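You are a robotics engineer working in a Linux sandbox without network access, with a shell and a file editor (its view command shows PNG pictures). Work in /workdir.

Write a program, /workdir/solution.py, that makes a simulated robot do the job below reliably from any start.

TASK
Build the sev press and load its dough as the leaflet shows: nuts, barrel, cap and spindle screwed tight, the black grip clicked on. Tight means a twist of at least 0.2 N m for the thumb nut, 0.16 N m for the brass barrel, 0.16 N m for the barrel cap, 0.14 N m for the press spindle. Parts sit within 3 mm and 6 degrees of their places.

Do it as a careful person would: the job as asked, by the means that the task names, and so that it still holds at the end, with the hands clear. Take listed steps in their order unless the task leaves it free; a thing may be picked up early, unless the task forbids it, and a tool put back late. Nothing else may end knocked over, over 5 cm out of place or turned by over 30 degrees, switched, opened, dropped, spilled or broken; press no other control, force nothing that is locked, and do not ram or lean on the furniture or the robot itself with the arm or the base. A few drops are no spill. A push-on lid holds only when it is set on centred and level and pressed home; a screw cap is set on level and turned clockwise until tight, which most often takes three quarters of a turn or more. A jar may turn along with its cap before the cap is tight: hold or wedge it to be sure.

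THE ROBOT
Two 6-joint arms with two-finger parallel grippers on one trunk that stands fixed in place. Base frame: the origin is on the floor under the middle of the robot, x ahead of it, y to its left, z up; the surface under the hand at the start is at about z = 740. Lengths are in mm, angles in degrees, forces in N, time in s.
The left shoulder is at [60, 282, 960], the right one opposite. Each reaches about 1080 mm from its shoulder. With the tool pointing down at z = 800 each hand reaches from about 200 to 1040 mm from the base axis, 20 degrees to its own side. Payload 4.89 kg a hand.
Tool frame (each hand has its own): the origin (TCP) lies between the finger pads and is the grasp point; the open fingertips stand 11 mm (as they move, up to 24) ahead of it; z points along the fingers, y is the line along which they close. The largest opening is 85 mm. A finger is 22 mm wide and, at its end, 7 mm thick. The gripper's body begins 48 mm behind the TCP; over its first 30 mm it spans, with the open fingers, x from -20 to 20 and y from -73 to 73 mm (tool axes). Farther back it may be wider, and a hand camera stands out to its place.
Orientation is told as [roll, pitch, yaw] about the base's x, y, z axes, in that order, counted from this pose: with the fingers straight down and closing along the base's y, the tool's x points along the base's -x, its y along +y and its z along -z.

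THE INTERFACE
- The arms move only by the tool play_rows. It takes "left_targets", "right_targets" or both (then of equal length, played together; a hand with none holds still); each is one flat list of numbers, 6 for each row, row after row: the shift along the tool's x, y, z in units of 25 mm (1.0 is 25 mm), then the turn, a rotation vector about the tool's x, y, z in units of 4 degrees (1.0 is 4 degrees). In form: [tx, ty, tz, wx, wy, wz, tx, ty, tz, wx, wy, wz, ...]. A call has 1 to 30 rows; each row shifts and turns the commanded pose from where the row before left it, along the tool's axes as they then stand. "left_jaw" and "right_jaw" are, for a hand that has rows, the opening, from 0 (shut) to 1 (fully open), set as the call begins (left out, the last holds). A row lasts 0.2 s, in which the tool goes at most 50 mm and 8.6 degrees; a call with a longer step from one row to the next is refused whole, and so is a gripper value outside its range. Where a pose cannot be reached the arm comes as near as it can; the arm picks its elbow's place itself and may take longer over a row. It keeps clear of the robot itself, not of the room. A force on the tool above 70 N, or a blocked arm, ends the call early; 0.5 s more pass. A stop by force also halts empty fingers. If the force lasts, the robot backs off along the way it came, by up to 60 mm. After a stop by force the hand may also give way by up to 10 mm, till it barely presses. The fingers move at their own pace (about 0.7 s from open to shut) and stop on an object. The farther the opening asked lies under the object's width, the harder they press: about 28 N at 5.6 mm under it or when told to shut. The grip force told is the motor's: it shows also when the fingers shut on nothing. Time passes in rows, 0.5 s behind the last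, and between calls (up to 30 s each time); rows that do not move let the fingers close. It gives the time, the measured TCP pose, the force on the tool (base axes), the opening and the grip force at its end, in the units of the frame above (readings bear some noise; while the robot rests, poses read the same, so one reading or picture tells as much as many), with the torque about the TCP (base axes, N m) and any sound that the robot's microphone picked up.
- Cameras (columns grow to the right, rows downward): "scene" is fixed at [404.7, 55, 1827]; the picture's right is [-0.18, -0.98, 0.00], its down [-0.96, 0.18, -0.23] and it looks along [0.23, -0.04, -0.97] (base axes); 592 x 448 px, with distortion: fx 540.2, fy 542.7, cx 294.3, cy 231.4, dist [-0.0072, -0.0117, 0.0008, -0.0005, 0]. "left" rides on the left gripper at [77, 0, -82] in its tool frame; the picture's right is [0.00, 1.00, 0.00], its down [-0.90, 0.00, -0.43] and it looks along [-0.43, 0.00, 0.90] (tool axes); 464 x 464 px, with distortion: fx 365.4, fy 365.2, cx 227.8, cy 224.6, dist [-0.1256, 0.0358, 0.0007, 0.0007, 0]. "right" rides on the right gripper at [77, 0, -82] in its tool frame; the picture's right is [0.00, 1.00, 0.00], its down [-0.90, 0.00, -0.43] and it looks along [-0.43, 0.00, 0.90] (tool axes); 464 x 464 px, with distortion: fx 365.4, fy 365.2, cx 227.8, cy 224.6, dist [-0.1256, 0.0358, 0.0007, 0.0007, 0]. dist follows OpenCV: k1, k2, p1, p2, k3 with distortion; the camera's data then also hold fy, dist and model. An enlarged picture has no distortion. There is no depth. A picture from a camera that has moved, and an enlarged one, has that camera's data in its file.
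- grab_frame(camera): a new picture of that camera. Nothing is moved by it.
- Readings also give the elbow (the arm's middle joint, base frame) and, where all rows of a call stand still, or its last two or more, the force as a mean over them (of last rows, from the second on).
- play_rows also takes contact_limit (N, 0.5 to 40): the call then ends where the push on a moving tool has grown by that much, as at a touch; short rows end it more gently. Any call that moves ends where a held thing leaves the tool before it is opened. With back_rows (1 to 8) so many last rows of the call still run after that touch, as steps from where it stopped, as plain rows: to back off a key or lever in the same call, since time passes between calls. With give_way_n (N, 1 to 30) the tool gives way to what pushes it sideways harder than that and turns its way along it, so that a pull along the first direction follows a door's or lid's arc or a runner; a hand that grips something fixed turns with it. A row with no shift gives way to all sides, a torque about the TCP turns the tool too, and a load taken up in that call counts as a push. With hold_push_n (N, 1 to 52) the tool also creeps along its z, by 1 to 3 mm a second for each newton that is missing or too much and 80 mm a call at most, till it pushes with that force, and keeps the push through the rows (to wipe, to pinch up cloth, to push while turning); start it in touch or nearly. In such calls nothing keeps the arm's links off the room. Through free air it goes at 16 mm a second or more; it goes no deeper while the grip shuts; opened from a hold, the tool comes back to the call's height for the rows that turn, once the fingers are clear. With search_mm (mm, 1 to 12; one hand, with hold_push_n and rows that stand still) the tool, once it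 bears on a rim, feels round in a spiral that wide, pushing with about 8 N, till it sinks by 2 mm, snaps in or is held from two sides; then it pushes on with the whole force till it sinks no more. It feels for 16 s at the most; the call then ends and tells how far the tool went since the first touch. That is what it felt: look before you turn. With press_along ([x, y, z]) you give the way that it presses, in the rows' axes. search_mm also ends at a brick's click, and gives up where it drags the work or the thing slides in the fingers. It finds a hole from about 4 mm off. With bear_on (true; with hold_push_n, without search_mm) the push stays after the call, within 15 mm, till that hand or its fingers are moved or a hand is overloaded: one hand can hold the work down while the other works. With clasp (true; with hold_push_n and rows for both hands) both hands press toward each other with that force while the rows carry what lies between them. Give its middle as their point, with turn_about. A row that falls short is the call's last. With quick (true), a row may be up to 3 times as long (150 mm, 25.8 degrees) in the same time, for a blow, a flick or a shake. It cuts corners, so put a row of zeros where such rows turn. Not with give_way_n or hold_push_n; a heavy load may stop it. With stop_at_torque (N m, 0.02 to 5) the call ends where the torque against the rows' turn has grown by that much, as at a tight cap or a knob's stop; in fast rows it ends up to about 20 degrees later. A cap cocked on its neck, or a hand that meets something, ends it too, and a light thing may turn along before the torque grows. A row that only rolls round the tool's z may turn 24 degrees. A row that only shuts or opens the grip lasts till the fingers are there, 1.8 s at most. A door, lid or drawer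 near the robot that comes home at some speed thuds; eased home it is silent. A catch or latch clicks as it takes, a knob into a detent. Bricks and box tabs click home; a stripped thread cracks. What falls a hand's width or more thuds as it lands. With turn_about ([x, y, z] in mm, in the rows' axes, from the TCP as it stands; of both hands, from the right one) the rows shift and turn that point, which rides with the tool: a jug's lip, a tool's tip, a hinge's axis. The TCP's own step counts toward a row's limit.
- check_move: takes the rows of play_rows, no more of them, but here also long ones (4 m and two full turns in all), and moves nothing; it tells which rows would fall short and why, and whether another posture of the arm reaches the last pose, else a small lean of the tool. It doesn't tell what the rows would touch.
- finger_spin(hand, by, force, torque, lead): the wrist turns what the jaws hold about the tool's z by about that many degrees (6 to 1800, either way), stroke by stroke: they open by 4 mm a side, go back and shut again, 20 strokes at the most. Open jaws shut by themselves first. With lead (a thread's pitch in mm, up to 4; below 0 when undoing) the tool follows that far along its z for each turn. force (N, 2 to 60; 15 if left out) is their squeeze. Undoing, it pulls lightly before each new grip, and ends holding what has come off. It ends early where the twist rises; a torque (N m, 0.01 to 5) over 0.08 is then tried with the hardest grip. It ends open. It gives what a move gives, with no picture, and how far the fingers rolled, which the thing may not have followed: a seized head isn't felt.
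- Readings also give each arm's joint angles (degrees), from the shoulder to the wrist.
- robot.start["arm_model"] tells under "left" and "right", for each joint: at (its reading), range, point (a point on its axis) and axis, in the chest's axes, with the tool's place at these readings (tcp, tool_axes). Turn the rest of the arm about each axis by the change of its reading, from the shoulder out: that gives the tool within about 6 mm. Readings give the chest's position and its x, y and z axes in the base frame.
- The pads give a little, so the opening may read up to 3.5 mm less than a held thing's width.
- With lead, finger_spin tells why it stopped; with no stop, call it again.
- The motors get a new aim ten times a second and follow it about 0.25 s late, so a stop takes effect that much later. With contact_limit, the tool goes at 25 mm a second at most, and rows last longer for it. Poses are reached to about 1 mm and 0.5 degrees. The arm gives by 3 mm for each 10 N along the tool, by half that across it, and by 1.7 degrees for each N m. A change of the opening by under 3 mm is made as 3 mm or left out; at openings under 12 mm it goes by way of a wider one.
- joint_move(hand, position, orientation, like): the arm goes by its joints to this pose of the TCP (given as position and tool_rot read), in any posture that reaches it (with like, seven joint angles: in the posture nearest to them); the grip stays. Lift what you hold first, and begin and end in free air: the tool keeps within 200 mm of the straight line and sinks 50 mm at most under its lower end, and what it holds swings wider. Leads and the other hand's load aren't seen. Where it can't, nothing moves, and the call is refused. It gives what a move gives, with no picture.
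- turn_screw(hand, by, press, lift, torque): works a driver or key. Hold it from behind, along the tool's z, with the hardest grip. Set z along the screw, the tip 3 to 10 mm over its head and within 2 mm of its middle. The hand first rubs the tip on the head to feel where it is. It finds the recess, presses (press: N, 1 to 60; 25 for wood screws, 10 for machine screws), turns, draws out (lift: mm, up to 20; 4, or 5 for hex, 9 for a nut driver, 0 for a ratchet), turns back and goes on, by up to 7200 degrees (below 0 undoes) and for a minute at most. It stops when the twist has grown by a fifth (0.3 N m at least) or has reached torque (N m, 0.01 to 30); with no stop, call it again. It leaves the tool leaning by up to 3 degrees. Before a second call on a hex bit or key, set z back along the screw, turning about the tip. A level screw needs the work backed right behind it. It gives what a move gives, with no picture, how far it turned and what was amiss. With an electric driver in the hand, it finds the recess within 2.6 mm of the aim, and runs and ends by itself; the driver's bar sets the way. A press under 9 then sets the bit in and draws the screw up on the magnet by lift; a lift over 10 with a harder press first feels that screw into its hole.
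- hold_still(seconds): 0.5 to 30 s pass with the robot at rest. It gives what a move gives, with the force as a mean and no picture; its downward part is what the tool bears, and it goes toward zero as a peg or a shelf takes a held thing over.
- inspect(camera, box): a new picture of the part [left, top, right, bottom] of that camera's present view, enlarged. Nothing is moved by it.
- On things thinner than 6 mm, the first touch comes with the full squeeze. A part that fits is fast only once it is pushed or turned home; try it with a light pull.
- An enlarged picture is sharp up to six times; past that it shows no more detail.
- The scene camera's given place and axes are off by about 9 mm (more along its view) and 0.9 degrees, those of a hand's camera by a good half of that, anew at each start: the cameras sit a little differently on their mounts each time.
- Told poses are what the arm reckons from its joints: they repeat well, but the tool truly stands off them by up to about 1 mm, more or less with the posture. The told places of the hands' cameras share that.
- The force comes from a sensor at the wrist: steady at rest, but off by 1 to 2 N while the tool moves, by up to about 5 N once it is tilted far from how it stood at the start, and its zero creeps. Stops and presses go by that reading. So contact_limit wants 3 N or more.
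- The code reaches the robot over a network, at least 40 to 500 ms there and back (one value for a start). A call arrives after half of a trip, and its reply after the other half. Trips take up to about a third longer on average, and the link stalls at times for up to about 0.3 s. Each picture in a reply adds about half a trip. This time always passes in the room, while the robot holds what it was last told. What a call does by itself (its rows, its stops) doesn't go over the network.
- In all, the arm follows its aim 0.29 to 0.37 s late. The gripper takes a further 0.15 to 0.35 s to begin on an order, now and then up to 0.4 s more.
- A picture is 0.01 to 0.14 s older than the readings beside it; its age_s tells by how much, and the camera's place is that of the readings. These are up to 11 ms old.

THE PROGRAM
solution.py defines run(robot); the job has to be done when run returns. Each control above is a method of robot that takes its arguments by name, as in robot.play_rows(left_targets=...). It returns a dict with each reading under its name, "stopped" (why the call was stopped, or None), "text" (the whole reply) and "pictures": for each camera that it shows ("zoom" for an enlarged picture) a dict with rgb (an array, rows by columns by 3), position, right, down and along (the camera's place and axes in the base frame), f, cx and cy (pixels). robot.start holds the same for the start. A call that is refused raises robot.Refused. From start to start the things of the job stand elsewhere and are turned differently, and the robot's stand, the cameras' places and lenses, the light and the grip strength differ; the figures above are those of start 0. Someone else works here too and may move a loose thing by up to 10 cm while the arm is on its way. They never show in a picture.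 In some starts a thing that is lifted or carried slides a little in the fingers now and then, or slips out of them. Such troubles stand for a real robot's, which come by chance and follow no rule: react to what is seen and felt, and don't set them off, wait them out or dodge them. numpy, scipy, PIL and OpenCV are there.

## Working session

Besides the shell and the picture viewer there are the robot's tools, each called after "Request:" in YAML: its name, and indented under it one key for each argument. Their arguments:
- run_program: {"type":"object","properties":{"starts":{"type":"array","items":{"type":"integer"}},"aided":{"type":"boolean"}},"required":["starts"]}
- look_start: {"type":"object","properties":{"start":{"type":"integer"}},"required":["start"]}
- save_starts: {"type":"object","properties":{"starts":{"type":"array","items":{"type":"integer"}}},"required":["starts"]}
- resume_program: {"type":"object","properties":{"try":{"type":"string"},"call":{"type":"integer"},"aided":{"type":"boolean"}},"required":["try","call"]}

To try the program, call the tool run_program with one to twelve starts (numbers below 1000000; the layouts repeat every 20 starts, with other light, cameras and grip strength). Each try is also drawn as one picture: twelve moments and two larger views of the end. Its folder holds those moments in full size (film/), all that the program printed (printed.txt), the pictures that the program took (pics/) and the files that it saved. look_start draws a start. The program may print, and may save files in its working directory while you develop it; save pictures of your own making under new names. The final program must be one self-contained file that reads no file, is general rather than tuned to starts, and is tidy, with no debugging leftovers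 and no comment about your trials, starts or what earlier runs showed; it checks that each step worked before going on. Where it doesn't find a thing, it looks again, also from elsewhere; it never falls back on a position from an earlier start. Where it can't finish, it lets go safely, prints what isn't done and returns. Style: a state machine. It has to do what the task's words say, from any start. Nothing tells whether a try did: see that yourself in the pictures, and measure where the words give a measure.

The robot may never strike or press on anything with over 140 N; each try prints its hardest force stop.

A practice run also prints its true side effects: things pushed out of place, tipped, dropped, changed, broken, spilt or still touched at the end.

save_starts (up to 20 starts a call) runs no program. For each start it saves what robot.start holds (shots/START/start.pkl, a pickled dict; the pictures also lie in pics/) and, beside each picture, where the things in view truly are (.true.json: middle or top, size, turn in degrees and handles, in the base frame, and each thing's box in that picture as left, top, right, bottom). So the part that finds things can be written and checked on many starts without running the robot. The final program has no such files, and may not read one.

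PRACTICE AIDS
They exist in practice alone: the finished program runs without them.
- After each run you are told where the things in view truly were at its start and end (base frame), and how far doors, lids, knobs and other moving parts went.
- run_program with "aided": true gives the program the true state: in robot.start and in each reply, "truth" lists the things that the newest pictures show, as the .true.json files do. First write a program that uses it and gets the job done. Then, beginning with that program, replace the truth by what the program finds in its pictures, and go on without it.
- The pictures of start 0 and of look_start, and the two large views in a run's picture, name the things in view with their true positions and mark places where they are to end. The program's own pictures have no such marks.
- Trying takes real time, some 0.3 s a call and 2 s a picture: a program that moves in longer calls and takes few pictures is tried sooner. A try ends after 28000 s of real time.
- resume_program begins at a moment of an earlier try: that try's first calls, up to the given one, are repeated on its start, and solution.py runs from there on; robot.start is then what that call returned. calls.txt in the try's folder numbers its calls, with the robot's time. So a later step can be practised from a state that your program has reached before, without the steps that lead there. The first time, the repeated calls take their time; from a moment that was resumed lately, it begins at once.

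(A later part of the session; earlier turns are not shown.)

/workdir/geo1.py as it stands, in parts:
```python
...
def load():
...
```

Request:
run_program:
  starts: [0,1,2,3,4,5,6,7,8,9,10,11]

```text
start 0: the program ran to its end; ended at 66 s after 47 calls; force stops 0; side effects: none; picture: runs/006_start0/film.png
truly, at the start (base frame, mm): press base middle [744.0, 36.0, 774.0], turned -112.0 degrees; catch dish middle [752.0, 244.0, 761.0], turned 102.0 degrees; leg sleeve middle [673.0, 207.0, 770.0], turned -170.0 degrees; leg sleeve middle [630.0, 314.0, 770.0], turned 122.0 degrees; leg sleeve middle [666.0, 318.0, 770.0], turned 6.0 degrees; three-armed cradle middle [806.0, 393.0, 763.0], turned -150.0 degrees; steel die middle [635.0, -145.0, 755.0], turned -90.0 degrees; dough roll middle [721.0, -237.0, 768.0], turned 71.0 degrees; white piston middle [725.0, -145.0, 760.0], turned -90.0 degrees; thumb nut middle [625.0, 190.0, 756.0], turned -90.0 degrees; thumb nut middle [625.0, 250.0, 756.0], turned -90.0 degrees; thumb nut middle [581.0, 402.0, 752.0], turned 87.0 degrees; brass barrel middle [818.0, -330.0, 782.0], turned -13.0 degrees; barrel cap middle [640.0, -215.0, 759.0], turned -172.0 degrees; press spindle middle [842.0, -136.0, 760.0], turned -86.0 degrees; black hand grip middle [628.0, -291.0, 762.0], turned 83.0 degrees
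truly, at the end (base frame, mm): press base middle [744.0, 36.0, 774.0], turned -112.0 degrees; catch dish middle [752.0, 244.0, 761.0], turned 102.0 degrees; leg sleeve middle [673.0, 207.0, 770.0], turned -170.0 degrees; leg sleeve middle [630.0, 314.0, 770.0], turned 122.0 degrees; leg sleeve middle [666.0, 318.0, 770.0], turned 6.0 degrees; three-armed cradle middle [806.0, 393.0, 763.0], turned -150.0 degrees; steel die middle [635.0, -145.0, 755.0], turned -90.0 degrees; dough roll middle [721.0, -237.0, 768.0], turned 71.0 degrees; white piston middle [725.0, -145.0, 760.0], turned -90.0 degrees; thumb nut middle [625.0, 190.0, 756.0], turned -90.0 degrees; thumb nut middle [625.0, 250.0, 756.0], turned -90.0 degrees; thumb nut middle [581.0, 402.0, 752.0], turned 87.0 degrees; brass barrel middle [818.0, -330.0, 782.0], turned -13.0 degrees; barrel cap middle [640.0, -215.0, 759.0], turned -172.0 degrees; press spindle middle [842.0, -136.0, 760.0], turned -86.0 degrees; black hand grip middle [628.0, -291.0, 762.0], turned 83.0 degrees
 t 26.2 [650.3, -49.2, 900.4] [0.0, 0.1, 0.3] F [0.1, -0.1, 0.6] T [-0.01, -0.01, 0.0] w 85.2 0.0 None
(0, 0, 0) [650.0, -49.2, 900.2] 27.6
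(0, 0, 0) [650.0, -49.2, 900.2] 28.9
(0, 0, 0) [650.0, -49.2, 900.2] 30.4
(0, 0.3, 0) [650.0, -49.2, 900.2] 31.8
(0, 0.3, 0) [650.0, -49.2, 900.2] 33.2
(0, 0.3, 0) [650.3, -48.4, 900.3] 34.6
(0, 0.3, 0) [650.3, -48.5, 900.3] 36.0
(0, 0.3, 0) [650.3, -48.5, 900.3] 37.4
(0, -0.3, 0) [650.3, -48.5, 900.3] 38.8
(0, -0.3, 0) [650.3, -48.5, 900.3] 40.2
(0, -0.3, 0) [650.3, -48.5, 900.3] 41.6
(0, -0.3, 0) [650.2, -49.8, 900.2] 43.1
(0, -0.3, 0) [650.2, -49.8, 900.3] 44.5
(0, -0.3, 0) [650.2, -49.8, 900.3] 45.9
(0.3, 0, 0) [650.2, -49.8, 900.2] 47.3
(0.3, 0, 0) [650.2, -49.8, 900.3] 48.7
(0.3, 0, 0) [649.1, -49.3, 900.4] 50.1
(0.3, 0, 0) [649.2, -49.3, 900.4] 51.6
(-0.3, 0, 0) [649.2, -49.3, 900.4] 52.9
(-0.3, 0, 0) [649.2, -49.3, 900.4] 54.3
(-0.3, 0, 0) [650.0, -49.5, 900.2] 55.7
(-0.3, 0, 0) [650.0, -49.5, 900.1] 57.1
(0, 0, 10) [650.0, -49.3, 890.7] 58.5
(0, 0, -10) [650.4, -49.4, 900.4] 59.9
(0, 20, 0) [649.8, -29.9, 900.5] 61.3
(0, 0, 0) [649.9, -29.9, 900.5] 62.8
(0, -20, 0) [650.4, -50.1, 900.5] 64.2
(0, 0, 0) [650.2, -50.1, 900.8] 65.6

start 1: the program ran to its end; ended at 19 s after 18 calls; force stops 0; side effects: none; picture: runs/006_start1/film.png
truly, at the start (base frame, mm): press base middle [753.0, 146.0, 774.0], turned -88.0 degrees; catch dish middle [815.0, 310.0, 761.0], turned -90.0 degrees; leg sleeve middle [683.0, 310.0, 770.0], turned 170.0 degrees; leg sleeve middle [720.0, 323.0, 770.0], turned 148.0 degrees; leg sleeve middle [847.0, 374.0, 770.0], turned -102.0 degrees; three-armed cradle middle [691.0, 516.0, 756.0], turned -12.0 degrees; steel die middle [611.0, -56.0, 755.0], turned -47.0 degrees; dough roll middle [747.0, -254.0, 768.0], turned 178.0 degrees; white piston middle [725.0, -45.0, 760.0], turned -90.0 degrees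; thumb nut middle [613.0, 246.0, 752.0], turned 4.0 degrees; thumb nut middle [625.0, 350.0, 756.0], turned -90.0 degrees; thumb nut middle [625.0, 410.0, 756.0], turned -90.0 degrees; brass barrel middle [875.0, -158.0, 780.0], turned -134.0 degrees; barrel cap middle [651.0, -148.0, 759.0], turned 88.0 degrees; press spindle middle [854.0, -31.0, 759.0], turned -21.0 degrees; black hand grip middle [460.0, -164.0, 753.0], turned 49.0 degrees
truly, at the end (base frame, mm): press base middle [753.0, 146.0, 774.0], turned -88.0 degrees; catch dish middle [815.0, 310.0, 761.0], turned -90.0 degrees; leg sleeve middle [683.0, 310.0, 770.0], turned 170.0 degrees; leg sleeve middle [720.0, 323.0, 770.0], turned 148.0 degrees; leg sleeve middle [847.0, 374.0, 770.0], turned -102.0 degrees; three-armed cradle middle [691.0, 516.0, 756.0], turned -12.0 degrees; steel die middle [611.0, -56.0, 755.0], turned -47.0 degrees; dough roll middle [747.0, -254.0, 768.0], turned 178.0 degrees; white piston middle [725.0, -45.0, 760.0], turned -90.0 degrees; thumb nut middle [613.0, 246.0, 752.0], turned 4.0 degrees; thumb nut middle [625.0, 350.0, 756.0], turned -90.0 degrees; thumb nut middle [625.0, 410.0, 756.0], turned -90.0 degrees; brass barrel middle [875.0, -158.0, 780.0], turned -134.0 degrees; barrel cap middle [651.0, -148.0, 759.0], turned 88.0 degrees; press spindle middle [854.0, -31.0, 759.0], turned -21.0 degrees; black hand grip middle [460.0, -164.0, 753.0], turned 49.0 degrees

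start 2: the program ran to its end; ended at 14 s after 18 calls; force stops 0; side effects: none; picture: runs/006_start2/film.png
truly, at the start (base frame, mm): press base middle [638.0, 153.0, 774.0], turned -87.0 degrees; catch dish middle [692.0, 313.0, 761.0], turned 34.0 degrees; leg sleeve middle [587.0, 284.0, 770.0], turned -89.0 degrees; leg sleeve middle [558.0, 456.0, 770.0], turned 138.0 degrees; leg sleeve middle [614.0, 436.0, 770.0], turned 21.0 degrees; three-armed cradle middle [722.0, 470.0, 760.0], turned -114.0 degrees; steel die middle [490.0, -24.0, 753.0], turned -50.0 degrees; dough roll middle [609.0, -247.0, 768.0], turned 87.0 degrees; white piston middle [606.0, -44.0, 760.0], turned 139.0 degrees; thumb nut middle [527.0, 282.0, 756.0], turned -89.0 degrees; thumb nut middle [526.0, 342.0, 756.0], turned -89.0 degrees; thumb nut middle [514.0, 434.0, 756.0], turned -53.0 degrees; brass barrel middle [685.0, -227.0, 782.0], turned -153.0 degrees; barrel cap middle [540.0, -135.0, 759.0], turned -90.0 degrees; press spindle middle [720.0, -45.0, 783.0], turned -90.0 degrees; black hand grip middle [380.0, -166.0, 753.0], turned 109.0 degrees
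truly, at the end (base frame, mm): press base middle [638.0, 153.0, 774.0], turned -87.0 degrees; catch dish middle [692.0, 313.0, 761.0], turned 34.0 degrees; leg sleeve middle [587.0, 284.0, 770.0], turned -89.0 degrees; leg sleeve middle [558.0, 456.0, 770.0], turned 138.0 degrees; leg sleeve middle [614.0, 436.0, 770.0], turned 21.0 degrees; three-armed cradle middle [722.0, 470.0, 760.0], turned -114.0 degrees; steel die middle [490.0, -24.0, 753.0], turned -50.0 degrees; dough roll middle [609.0, -247.0, 768.0], turned 87.0 degrees; white piston middle [606.0, -44.0, 760.0], turned 139.0 degrees; thumb nut middle [527.0, 282.0, 756.0], turned -89.0 degrees; thumb nut middle [526.0, 342.0, 756.0], turned -89.0 degrees; thumb nut middle [514.0, 434.0, 756.0], turned -53.0 degrees; brass barrel middle [685.0, -227.0, 782.0], turned -153.0 degrees; barrel cap middle [540.0, -135.0, 759.0], turned -90.0 degrees; press spindle middle [720.0, -45.0, 783.0], turned -90.0 degrees; black hand grip middle [380.0, -166.0, 753.0], turned 109.0 degrees

start 3: the program ran to its end; ended at 20 s after 18 calls; force stops 0; side effects: none; picture: runs/006_start3/film.png
truly, at the start (base frame, mm): press base middle [688.0, 155.0, 774.0], turned -4.0 degrees; catch dish middle [736.0, 317.0, 761.0], turned 144.0 degrees; leg sleeve middle [635.0, 290.0, 770.0], turned -90.0 degrees; leg sleeve middle [661.0, 507.0, 770.0], turned -95.0 degrees; leg sleeve middle [614.0, 392.0, 770.0], turned 154.0 degrees; three-armed cradle middle [772.0, 473.0, 762.0], turned 114.0 degrees; steel die middle [540.0, -27.0, 754.0], turned 51.0 degrees; dough roll middle [761.0, -155.0, 768.0], turned -171.0 degrees; white piston middle [624.0, -25.0, 760.0], turned -10.0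 degrees; thumb nut middle [575.0, 290.0, 756.0], turned -90.0 degrees; thumb nut middle [575.0, 350.0, 756.0], turned -90.0 degrees; thumb nut middle [575.0, 410.0, 756.0], turned -90.0 degrees; brass barrel middle [783.0, -228.0, 782.0], turned 78.0 degrees; barrel cap middle [577.0, -120.0, 759.0], turned 65.0 degrees; press spindle middle [703.0, -289.0, 750.0], turned -89.0 degrees; black hand grip middle [449.0, -247.0, 753.0], turned -105.0 degrees
truly, at the end (base frame, mm): press base middle [688.0, 155.0, 774.0], turned -4.0 degrees; catch dish middle [736.0, 317.0, 761.0], turned 144.0 degrees; leg sleeve middle [635.0, 290.0, 770.0], turned -90.0 degrees; leg sleeve middle [661.0, 507.0, 770.0], turned -95.0 degrees; leg sleeve middle [614.0, 392.0, 770.0], turned 154.0 degrees; three-armed cradle middle [772.0, 473.0, 762.0], turned 114.0 degrees; steel die middle [540.0, -27.0, 754.0], turned 51.0 degrees; dough roll middle [761.0, -155.0, 768.0], turned -171.0 degrees; white piston middle [624.0, -25.0, 760.0], turned -10.0 degrees; thumb nut middle [575.0, 290.0, 756.0], turned -90.0 degrees; thumb nut middle [575.0, 350.0, 756.0], turned -90.0 degrees; thumb nut middle [575.0, 410.0, 756.0], turned -90.0 degrees; brass barrel middle [783.0, -228.0, 782.0], turned 78.0 degrees; barrel cap middle [577.0, -120.0, 759.0], turned 65.0 degrees; press spindle middle [703.0, -289.0, 750.0], turned -89.0 degrees; black hand grip middle [449.0, -247.0, 753.0], turned -105.0 degrees

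start 4: the program ran to its end; ended at 15 s after 18 calls; force stops 0; side effects: none; picture: runs/006_start4/film.png
truly, at the start (base frame, mm): press base middle [639.0, 84.0, 774.0], turned -104.0 degrees; catch dish middle [715.0, 260.0, 761.0], turned -90.0 degrees; leg sleeve middle [630.0, 252.0, 770.0], turned 34.0 degrees; leg sleeve middle [585.0, 295.0, 770.0], turned -90.0 degrees; leg sleeve middle [592.0, 435.0, 770.0], turned -50.0 degrees; three-armed cradle middle [696.0, 422.0, 764.0], turned -6.0 degrees; steel die middle [535.0, -95.0, 755.0], turned -90.0 degrees; dough roll middle [639.0, -262.0, 768.0], turned -40.0 degrees; white piston middle [604.0, -91.0, 760.0], turned -29.0 degrees; thumb nut middle [546.0, 222.0, 756.0], turned 2.0 degrees; thumb nut middle [525.0, 300.0, 756.0], turned -90.0 degrees; thumb nut middle [522.0, 394.0, 756.0], turned 10.0 degrees; brass barrel middle [742.0, -213.0, 782.0], turned 134.0 degrees; barrel cap middle [556.0, -182.0, 759.0], turned -96.0 degrees; press spindle middle [723.0, -63.0, 759.0], turned 17.0 degrees; black hand grip middle [399.0, -176.0, 753.0], turned -109.0 degrees
truly, at the end (base frame, mm): press base middle [639.0, 84.0, 774.0], turned -104.0 degrees; catch dish middle [715.0, 260.0, 761.0], turned -90.0 degrees; leg sleeve middle [630.0, 252.0, 770.0], turned 34.0 degrees; leg sleeve middle [585.0, 295.0, 770.0], turned -90.0 degrees; leg sleeve middle [592.0, 435.0, 770.0], turned -50.0 degrees; three-armed cradle middle [696.0, 422.0, 764.0], turned -6.0 degrees; steel die middle [535.0, -95.0, 755.0], turned -90.0 degrees; dough roll middle [639.0, -262.0, 768.0], turned -40.0 degrees; white piston middle [604.0, -91.0, 760.0], turned -29.0 degrees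; thumb nut middle [546.0, 222.0, 756.0], turned 2.0 degrees; thumb nut middle [525.0, 300.0, 756.0], turned -90.0 degrees; thumb nut middle [522.0, 394.0, 756.0], turned 10.0 degrees; brass barrel middle [742.0, -213.0, 782.0], turned 134.0 degrees; barrel cap middle [556.0, -182.0, 759.0], turned -96.0 degrees; press spindle middle [723.0, -63.0, 759.0], turned 17.0 degrees; black hand grip middle [399.0, -176.0, 753.0], turned -109.0 degrees

start 5: the program ran to its end; ended at 13 s after 18 calls; force stops 0; side effects: none; picture: runs/006_start5/film.png
truly, at the start (base frame, mm): press base middle [706.0, 94.0, 774.0], turned -100.0 degrees; catch dish middle [765.0, 260.0, 761.0], turned -90.0 degrees; leg sleeve middle [635.0, 240.0, 770.0], turned -90.0 degrees; leg sleeve middle [589.0, 391.0, 770.0], turned -34.0 degrees; leg sleeve middle [700.0, 307.0, 770.0], turned -173.0 degrees; three-armed cradle middle [758.0, 433.0, 763.0], turned -139.0 degrees; steel die middle [585.0, -95.0, 755.0], turned -90.0 degrees; dough roll middle [782.0, -286.0, 768.0], turned 146.0 degrees; white piston middle [675.0, -95.0, 760.0], turned -90.0 degrees; thumb nut middle [575.0, 240.0, 756.0], turned -90.0 degrees; thumb nut middle [577.0, 313.0, 756.0], turned 77.0 degrees; thumb nut middle [552.0, 444.0, 756.0], turned -16.0 degrees; brass barrel middle [670.0, -279.0, 782.0], turned -111.0 degrees; barrel cap middle [554.0, -185.0, 759.0], turned 34.0 degrees; press spindle middle [744.0, -96.0, 759.0], turned -129.0 degrees; black hand grip middle [407.0, -265.0, 753.0], turned 176.0 degrees
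truly, at the end (base frame, mm): press base middle [706.0, 94.0, 774.0], turned -100.0 degrees; catch dish middle [765.0, 260.0, 761.0], turned -90.0 degrees; leg sleeve middle [635.0, 240.0, 770.0], turned -90.0 degrees; leg sleeve middle [589.0, 391.0, 770.0], turned -34.0 degrees; leg sleeve middle [700.0, 307.0, 770.0], turned -173.0 degrees; three-armed cradle middle [758.0, 433.0, 763.0], turned -139.0 degrees; steel die middle [585.0, -95.0, 755.0], turned -90.0 degrees; dough roll middle [782.0, -286.0, 768.0], turned 146.0 degrees; white piston middle [675.0, -95.0, 760.0], turned -90.0 degrees; thumb nut middle [575.0, 240.0, 756.0], turned -90.0 degrees; thumb nut middle [577.0, 313.0, 756.0], turned 77.0 degrees; thumb nut middle [552.0, 444.0, 756.0], turned -16.0 degrees; barrel cap middle [554.0, -185.0, 759.0], turned 34.0 degrees; press spindle middle [744.0, -96.0, 759.0], turned -129.0 degrees; black hand grip middle [407.0, -265.0, 753.0], turned 176.0 degrees; leg board middle [680.0, 345.0, 748.0], turned -90.0 degrees

start 6: the program ran to its end; ended at 17 s after 18 calls; force stops 0; side effects: none; picture: runs/006_start6/film.png
truly, at the start (base frame, mm): press base middle [739.0, 143.0, 774.0], turned -18.0 degrees; catch dish middle [815.0, 310.0, 761.0], turned -90.0 degrees; leg sleeve middle [748.0, 562.0, 748.0], turned 1.0 degrees; leg sleeve middle [711.0, 390.0, 770.0], turned -10.0 degrees; leg sleeve middle [702.0, 513.0, 770.0], turned -75.0 degrees; three-armed cradle middle [795.0, 445.0, 764.0], turned -90.0 degrees; steel die middle [635.0, -45.0, 755.0], turned -90.0 degrees; dough roll middle [775.0, -256.0, 768.0], turned 59.0 degrees; white piston middle [725.0, -45.0, 760.0], turned -90.0 degrees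; thumb nut middle [625.0, 290.0, 756.0], turned -90.0 degrees; thumb nut middle [625.0, 350.0, 756.0], turned -90.0 degrees; thumb nut middle [627.0, 476.0, 756.0], turned 118.0 degrees; brass barrel middle [809.0, -137.0, 782.0], turned -84.0 degrees; barrel cap middle [640.0, -135.0, 759.0], turned -90.0 degrees; press spindle middle [827.0, 60.0, 751.0], turned -61.0 degrees; black hand grip middle [547.0, -140.0, 753.0], turned -28.0 degrees
truly, at the end (base frame, mm): press base middle [739.0, 143.0, 774.0], turned -18.0 degrees; catch dish middle [815.0, 310.0, 761.0], turned -90.0 degrees; leg sleeve middle [748.0, 562.0, 748.0], turned 1.0 degrees; leg sleeve middle [711.0, 390.0, 770.0], turned -10.0 degrees; leg sleeve middle [702.0, 513.0, 770.0], turned -75.0 degrees; three-armed cradle middle [795.0, 445.0, 764.0], turned -90.0 degrees; steel die middle [635.0, -45.0, 755.0], turned -90.0 degrees; dough roll middle [775.0, -256.0, 768.0], turned 59.0 degrees; white piston middle [725.0, -45.0, 760.0], turned -90.0 degrees; thumb nut middle [625.0, 290.0, 756.0], turned -90.0 degrees; thumb nut middle [625.0, 350.0, 756.0], turned -90.0 degrees; thumb nut middle [627.0, 476.0, 756.0], turned 118.0 degrees; brass barrel middle [809.0, -137.0, 782.0], turned -84.0 degrees; barrel cap middle [640.0, -135.0, 759.0], turned -90.0 degrees; press spindle middle [827.0, 60.0, 751.0], turned -61.0 degrees; black hand grip middle [547.0, -140.0, 753.0], turned -28.0 degrees

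start 7: the program ran to its end; ended at 16 s after 18 calls; force stops 0; side effects: none; picture: runs/006_start7/film.png
truly, at the start (base frame, mm): press base middle [633.0, 91.0, 774.0], turned -98.0 degrees; catch dish middle [674.0, 295.0, 761.0], turned -153.0 degrees; leg sleeve middle [499.0, 402.0, 770.0], turned 102.0 degrees; leg sleeve middle [582.0, 307.0, 770.0], turned 48.0 degrees; leg sleeve middle [587.0, 345.0, 770.0], turned -90.0 degrees; three-armed cradle middle [682.0, 445.0, 761.0], turned 21.0 degrees; steel die middle [535.0, -95.0, 755.0], turned -90.0 degrees; dough roll middle [644.0, -167.0, 768.0], turned -106.0 degrees; white piston middle [625.0, -95.0, 760.0], turned -90.0 degrees; thumb nut middle [528.0, 235.0, 756.0], turned -90.0 degrees; thumb nut middle [528.0, 295.0, 756.0], turned -90.0 degrees; thumb nut middle [527.0, 355.0, 756.0], turned -90.0 degrees; brass barrel middle [745.0, -190.0, 782.0], turned 23.0 degrees; barrel cap middle [563.0, -175.0, 759.0], turned 98.0 degrees; press spindle middle [722.0, -58.0, 760.0], turned 167.0 degrees; black hand grip middle [376.0, -217.0, 753.0], turned 53.0 degrees
truly, at the end (base frame, mm): press base middle [633.0, 91.0, 774.0], turned -98.0 degrees; catch dish middle [674.0, 295.0, 761.0], turned -153.0 degrees; leg sleeve middle [499.0, 402.0, 770.0], turned 102.0 degrees; leg sleeve middle [582.0, 307.0, 770.0], turned 48.0 degrees; leg sleeve middle [587.0, 345.0, 770.0], turned -90.0 degrees; three-armed cradle middle [682.0, 445.0, 761.0], turned 21.0 degrees; steel die middle [535.0, -95.0, 755.0], turned -90.0 degrees; dough roll middle [644.0, -167.0, 768.0], turned -106.0 degrees; white piston middle [625.0, -95.0, 760.0], turned -90.0 degrees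; thumb nut middle [528.0, 235.0, 756.0], turned -90.0 degrees; thumb nut middle [528.0, 295.0, 756.0], turned -90.0 degrees; thumb nut middle [527.0, 355.0, 756.0], turned -90.0 degrees; brass barrel middle [745.0, -190.0, 782.0], turned 23.0 degrees; barrel cap middle [563.0, -175.0, 759.0], turned 98.0 degrees; press spindle middle [722.0, -58.0, 760.0], turned 167.0 degrees; black hand grip middle [376.0, -217.0, 753.0], turned 53.0 degrees

start 8: the program ran to its end; ended at 13 s after 18 calls; force stops 0; side effects: none; picture: runs/006_start8/film.png
truly, at the start (base frame, mm): press base middle [667.0, 21.0, 774.0], turned -102.0 degrees; catch dish middle [765.0, 224.0, 761.0], turned -86.0 degrees; leg sleeve middle [637.0, 195.0, 770.0], turned -86.0 degrees; leg sleeve middle [638.0, 374.0, 770.0], turned 0.0 degrees; leg sleeve middle [701.0, 268.0, 770.0], turned 93.0 degrees; three-armed cradle middle [759.0, 401.0, 762.0], turned -148.0 degrees; steel die middle [602.0, -138.0, 755.0], turned -100.0 degrees; dough roll middle [659.0, -222.0, 768.0], turned -157.0 degrees; white piston middle [675.0, -145.0, 760.0], turned -90.0 degrees; thumb nut middle [588.0, 170.0, 756.0], turned 78.0 degrees; thumb nut middle [573.0, 251.0, 756.0], turned -86.0 degrees; thumb nut middle [537.0, 351.0, 756.0], turned 84.0 degrees; brass barrel middle [807.0, -305.0, 782.0], turned 21.0 degrees; barrel cap middle [557.0, -225.0, 759.0], turned 41.0 degrees; press spindle middle [770.0, -145.0, 783.0], turned -90.0 degrees; black hand grip middle [460.0, -347.0, 753.0], turned -29.0 degrees
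truly, at the end (base frame, mm): press base middle [667.0, 21.0, 774.0], turned -102.0 degrees; catch dish middle [765.0, 224.0, 761.0], turned -86.0 degrees; leg sleeve middle [637.0, 195.0, 770.0], turned -86.0 degrees; leg sleeve middle [638.0, 374.0, 770.0], turned 0.0 degrees; leg sleeve middle [701.0, 268.0, 770.0], turned 93.0 degrees; three-armed cradle middle [759.0, 401.0, 762.0], turned -148.0 degrees; steel die middle [602.0, -138.0, 755.0], turned -100.0 degrees; dough roll middle [659.0, -222.0, 768.0], turned -157.0 degrees; white piston middle [675.0, -145.0, 760.0], turned -90.0 degrees; thumb nut middle [588.0, 170.0, 756.0], turned 78.0 degrees; thumb nut middle [573.0, 251.0, 756.0], turned -86.0 degrees; thumb nut middle [537.0, 351.0, 756.0], turned 84.0 degrees; brass barrel middle [807.0, -305.0, 782.0], turned 21.0 degrees; barrel cap middle [557.0, -225.0, 759.0], turned 41.0 degrees; press spindle middle [770.0, -145.0, 783.0], turned -90.0 degrees; black hand grip middle [460.0, -347.0, 753.0], turned -29.0 degrees

start 9: the program ran to its end; ended at 14 s after 18 calls; force stops 0; side effects: none; picture: runs/006_start9/film.png
truly, at the start (base frame, mm): press base middle [718.0, 82.0, 774.0], turned -93.0 degrees; catch dish middle [765.0, 260.0, 761.0], turned -90.0 degrees; leg sleeve middle [673.0, 255.0, 770.0], turned 138.0 degrees; leg sleeve middle [642.0, 464.0, 770.0], turned -36.0 degrees; leg sleeve middle [646.0, 376.0, 770.0], turned -96.0 degrees; three-armed cradle middle [765.0, 392.0, 764.0], turned -116.0 degrees; steel die middle [603.0, -74.0, 755.0], turned 96.0 degrees; dough roll middle [651.0, -290.0, 768.0], turned 158.0 degrees; white piston middle [716.0, -95.0, 760.0], turned -179.0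 degrees; thumb nut middle [575.0, 240.0, 756.0], turned -90.0 degrees; thumb nut middle [575.0, 300.0, 756.0], turned -90.0 degrees; thumb nut middle [617.0, 218.0, 756.0], turned 28.0 degrees; brass barrel middle [768.0, -202.0, 782.0], turned 173.0 degrees; barrel cap middle [609.0, -177.0, 759.0], turned 71.0 degrees; press spindle middle [806.0, -73.0, 761.0], turned -19.0 degrees; black hand grip middle [474.0, -239.0, 753.0], turned -40.0 degrees
truly, at the end (base frame, mm): press base middle [718.0, 82.0, 774.0], turned -93.0 degrees; catch dish middle [765.0, 260.0, 761.0], turned -90.0 degrees; leg sleeve middle [673.0, 255.0, 770.0], turned 138.0 degrees; leg sleeve middle [642.0, 464.0, 770.0], turned -36.0 degrees; leg sleeve middle [646.0, 376.0, 770.0], turned -96.0 degrees; three-armed cradle middle [765.0, 392.0, 764.0], turned -116.0 degrees; steel die middle [603.0, -74.0, 755.0], turned 96.0 degrees; dough roll middle [651.0, -290.0, 768.0], turned 158.0 degrees; white piston middle [716.0, -95.0, 760.0], turned -179.0 degrees; thumb nut middle [575.0, 240.0, 756.0], turned -90.0 degrees; thumb nut middle [575.0, 300.0, 756.0], turned -90.0 degrees; thumb nut middle [617.0, 218.0, 756.0], turned 28.0 degrees; brass barrel middle [768.0, -202.0, 782.0], turned 173.0 degrees; barrel cap middle [609.0, -177.0, 759.0], turned 71.0 degrees; press spindle middle [806.0, -73.0, 761.0], turned -19.0 degrees; black hand grip middle [474.0, -239.0, 753.0], turned -40.0 degrees

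start 10: the program ran to its end; ended at 14 s after 18 calls; force stops 0; side effects: none; picture: runs/006_start10/film.png
truly, at the start (base frame, mm): press base middle [750.0, 98.0, 774.0], turned -87.0 degrees; catch dish middle [815.0, 260.0, 761.0], turned -90.0 degrees; leg sleeve middle [676.0, 255.0, 770.0], turned 160.0 degrees; leg sleeve middle [750.0, 267.0, 770.0], turned 38.0 degrees; leg sleeve middle [678.0, 301.0, 770.0], turned 94.0 degrees; three-armed cradle middle [824.0, 412.0, 761.0], turned -128.0 degrees; steel die middle [604.0, -97.0, 755.0], turned -38.0 degrees; dough roll middle [909.0, -182.0, 759.0], turned -88.0 degrees; white piston middle [803.0, -37.0, 756.0], turned 17.0 degrees; thumb nut middle [625.0, 240.0, 756.0], turned -90.0 degrees; thumb nut middle [625.0, 300.0, 756.0], turned -90.0 degrees; thumb nut middle [625.0, 342.0, 756.0], turned -21.0 degrees; brass barrel middle [676.0, -263.0, 782.0], turned 87.0 degrees; barrel cap middle [640.0, -185.0, 759.0], turned -90.0 degrees; press spindle middle [767.0, -96.0, 760.0], turned 36.0 degrees; black hand grip middle [561.0, -223.0, 753.0], turned 88.0 degrees
truly, at the end (base frame, mm): press base middle [750.0, 98.0, 774.0], turned -87.0 degrees; catch dish middle [815.0, 260.0, 761.0], turned -90.0 degrees; leg sleeve middle [676.0, 255.0, 770.0], turned 160.0 degrees; leg sleeve middle [750.0, 267.0, 770.0], turned 38.0 degrees; leg sleeve middle [678.0, 301.0, 770.0], turned 94.0 degrees; three-armed cradle middle [824.0, 412.0, 761.0], turned -128.0 degrees; steel die middle [604.0, -97.0, 755.0], turned -38.0 degrees; dough roll middle [909.0, -182.0, 759.0], turned -88.0 degrees; white piston middle [803.0, -37.0, 756.0], turned 17.0 degrees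; thumb nut middle [625.0, 240.0, 756.0], turned -90.0 degrees; thumb nut middle [625.0, 300.0, 756.0], turned -90.0 degrees; thumb nut middle [625.0, 342.0, 756.0], turned -21.0 degrees; brass barrel middle [676.0, -263.0, 782.0], turned 87.0 degrees; barrel cap middle [640.0, -185.0, 759.0], turned -90.0 degrees; press spindle middle [767.0, -96.0, 760.0], turned 36.0 degrees; black hand grip middle [561.0, -223.0, 753.0], turned 88.0 degrees

start 11: the program ran to its end; ended at 17 s after 18 calls; force stops 0; side effects: none; picture: runs/006_start11/film.png
truly, at the start (base frame, mm): press base middle [707.0, 81.0, 774.0], turned 45.0 degrees; catch dish middle [815.0, 260.0, 761.0], turned -90.0 degrees; leg sleeve middle [628.0, 431.0, 770.0], turned -9.0 degrees; leg sleeve middle [769.0, 335.0, 770.0], turned 175.0 degrees; leg sleeve middle [681.0, 393.0, 770.0], turned 66.0 degrees; three-armed cradle middle [819.0, 449.0, 762.0], turned 62.0 degrees; steel die middle [618.0, -88.0, 755.0], turned -16.0 degrees; dough roll middle [711.0, -192.0, 768.0], turned 74.0 degrees; white piston middle [739.0, -98.0, 760.0], turned -72.0 degrees; thumb nut middle [625.0, 240.0, 756.0], turned -90.0 degrees; thumb nut middle [625.0, 300.0, 756.0], turned -90.0 degrees; thumb nut middle [729.0, 253.0, 756.0], turned -41.0 degrees; brass barrel middle [659.0, -282.0, 782.0], turned -138.0 degrees; barrel cap middle [640.0, -185.0, 759.0], turned -90.0 degrees; press spindle middle [849.0, -66.0, 760.0], turned -79.0 degrees; black hand grip middle [538.0, -250.0, 753.0], turned -34.0 degrees
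truly, at the end (base frame, mm): press base middle [707.0, 81.0, 774.0], turned 45.0 degrees; catch dish middle [815.0, 260.0, 761.0], turned -90.0 degrees; leg sleeve middle [628.0, 431.0, 770.0], turned -9.0 degrees; leg sleeve middle [769.0, 335.0, 770.0], turned 175.0 degrees; leg sleeve middle [681.0, 393.0, 770.0], turned 66.0 degrees; three-armed cradle middle [819.0, 449.0, 762.0], turned 62.0 degrees; steel die middle [618.0, -88.0, 755.0], turned -16.0 degrees; dough roll middle [711.0, -192.0, 768.0], turned 74.0 degrees; white piston middle [739.0, -98.0, 760.0], turned -72.0 degrees; thumb nut middle [625.0, 240.0, 756.0], turned -90.0 degrees; thumb nut middle [625.0, 300.0, 756.0], turned -90.0 degrees; thumb nut middle [729.0, 253.0, 756.0], turned -41.0 degrees; brass barrel middle [659.0, -282.0, 782.0], turned -138.0 degrees; barrel cap middle [640.0, -185.0, 759.0], turned -90.0 degrees; press spindle middle [849.0, -66.0, 760.0], turned -79.0 degrees; black hand grip middle [538.0, -250.0, 753.0], turned -34.0 degrees
```

```bash
cd /workdir; stat -c '%y %n' runs/006_start*/survey.pkl | sort; cat runs/006_start0/calls.txt | head -8
```

```text
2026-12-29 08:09:19.945523755 +0000 runs/006_start5/survey.pkl
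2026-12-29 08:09:21.893523668 +0000 runs/006_start8/survey.pkl
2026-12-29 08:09:22.121523657 +0000 runs/006_start10/survey.pkl
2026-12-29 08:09:24.669523543 +0000 runs/006_start6/survey.pkl
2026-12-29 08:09:45.265522618 +0000 runs/006_start4/survey.pkl
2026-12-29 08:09:45.753522596 +0000 runs/006_start9/survey.pkl
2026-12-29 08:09:46.437522565 +0000 runs/006_start11/survey.pkl
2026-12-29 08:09:48.417522476 +0000 runs/006_start7/survey.pkl
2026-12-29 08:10:07.297521629 +0000 runs/006_start2/survey.pkl
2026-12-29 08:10:10.565521482 +0000 runs/006_start1/survey.pkl
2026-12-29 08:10:13.593521346 +0000 runs/006_start3/survey.pkl
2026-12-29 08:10:17.241521182 +0000 runs/006_start0/survey.pkl
1 2.2 s play_rows
2 2.7 s inspect
3 3.4 s inspect
4 5.7 s play_rows
5 6.2 s inspect
6 7.0 s inspect
7 9.2 s play_rows
8 9.7 s inspect
```

```bash
cd /workdir
python3 - <<'E'
import pickle,numpy as np
from PIL import Image
D=pickle.load(open('runs/006_start10/survey.pkl','rb'))
print({k:v for k,v in D[0]['pic'].items() if k!='rgb'})
ims=[d['pic']['rgb'] for d in D]
o=[[11,1,10,0],[9,3,8,2],[7,5,6,4]]
o=[[1,11,0,10],[3,9,2,8],[5,7,4,6]]
Image.fromarray(np.vstack([np.hstack([ims[i] for i in r]) for r in o])).save('v/a.png')
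E
```

```text
{'position': array([ 399.7,  168.5, 1169.9]), 'right': array([0.0029, 1.    , 0.0063]), 'down': array([ 0.9711, -0.0044,  0.239 ]), 'along': array([ 0.239 ,  0.0054, -0.971 ]), 'f': 332.9, 'cx': 228.0, 'cy': 224.6, 'age_s': 0.035}
```

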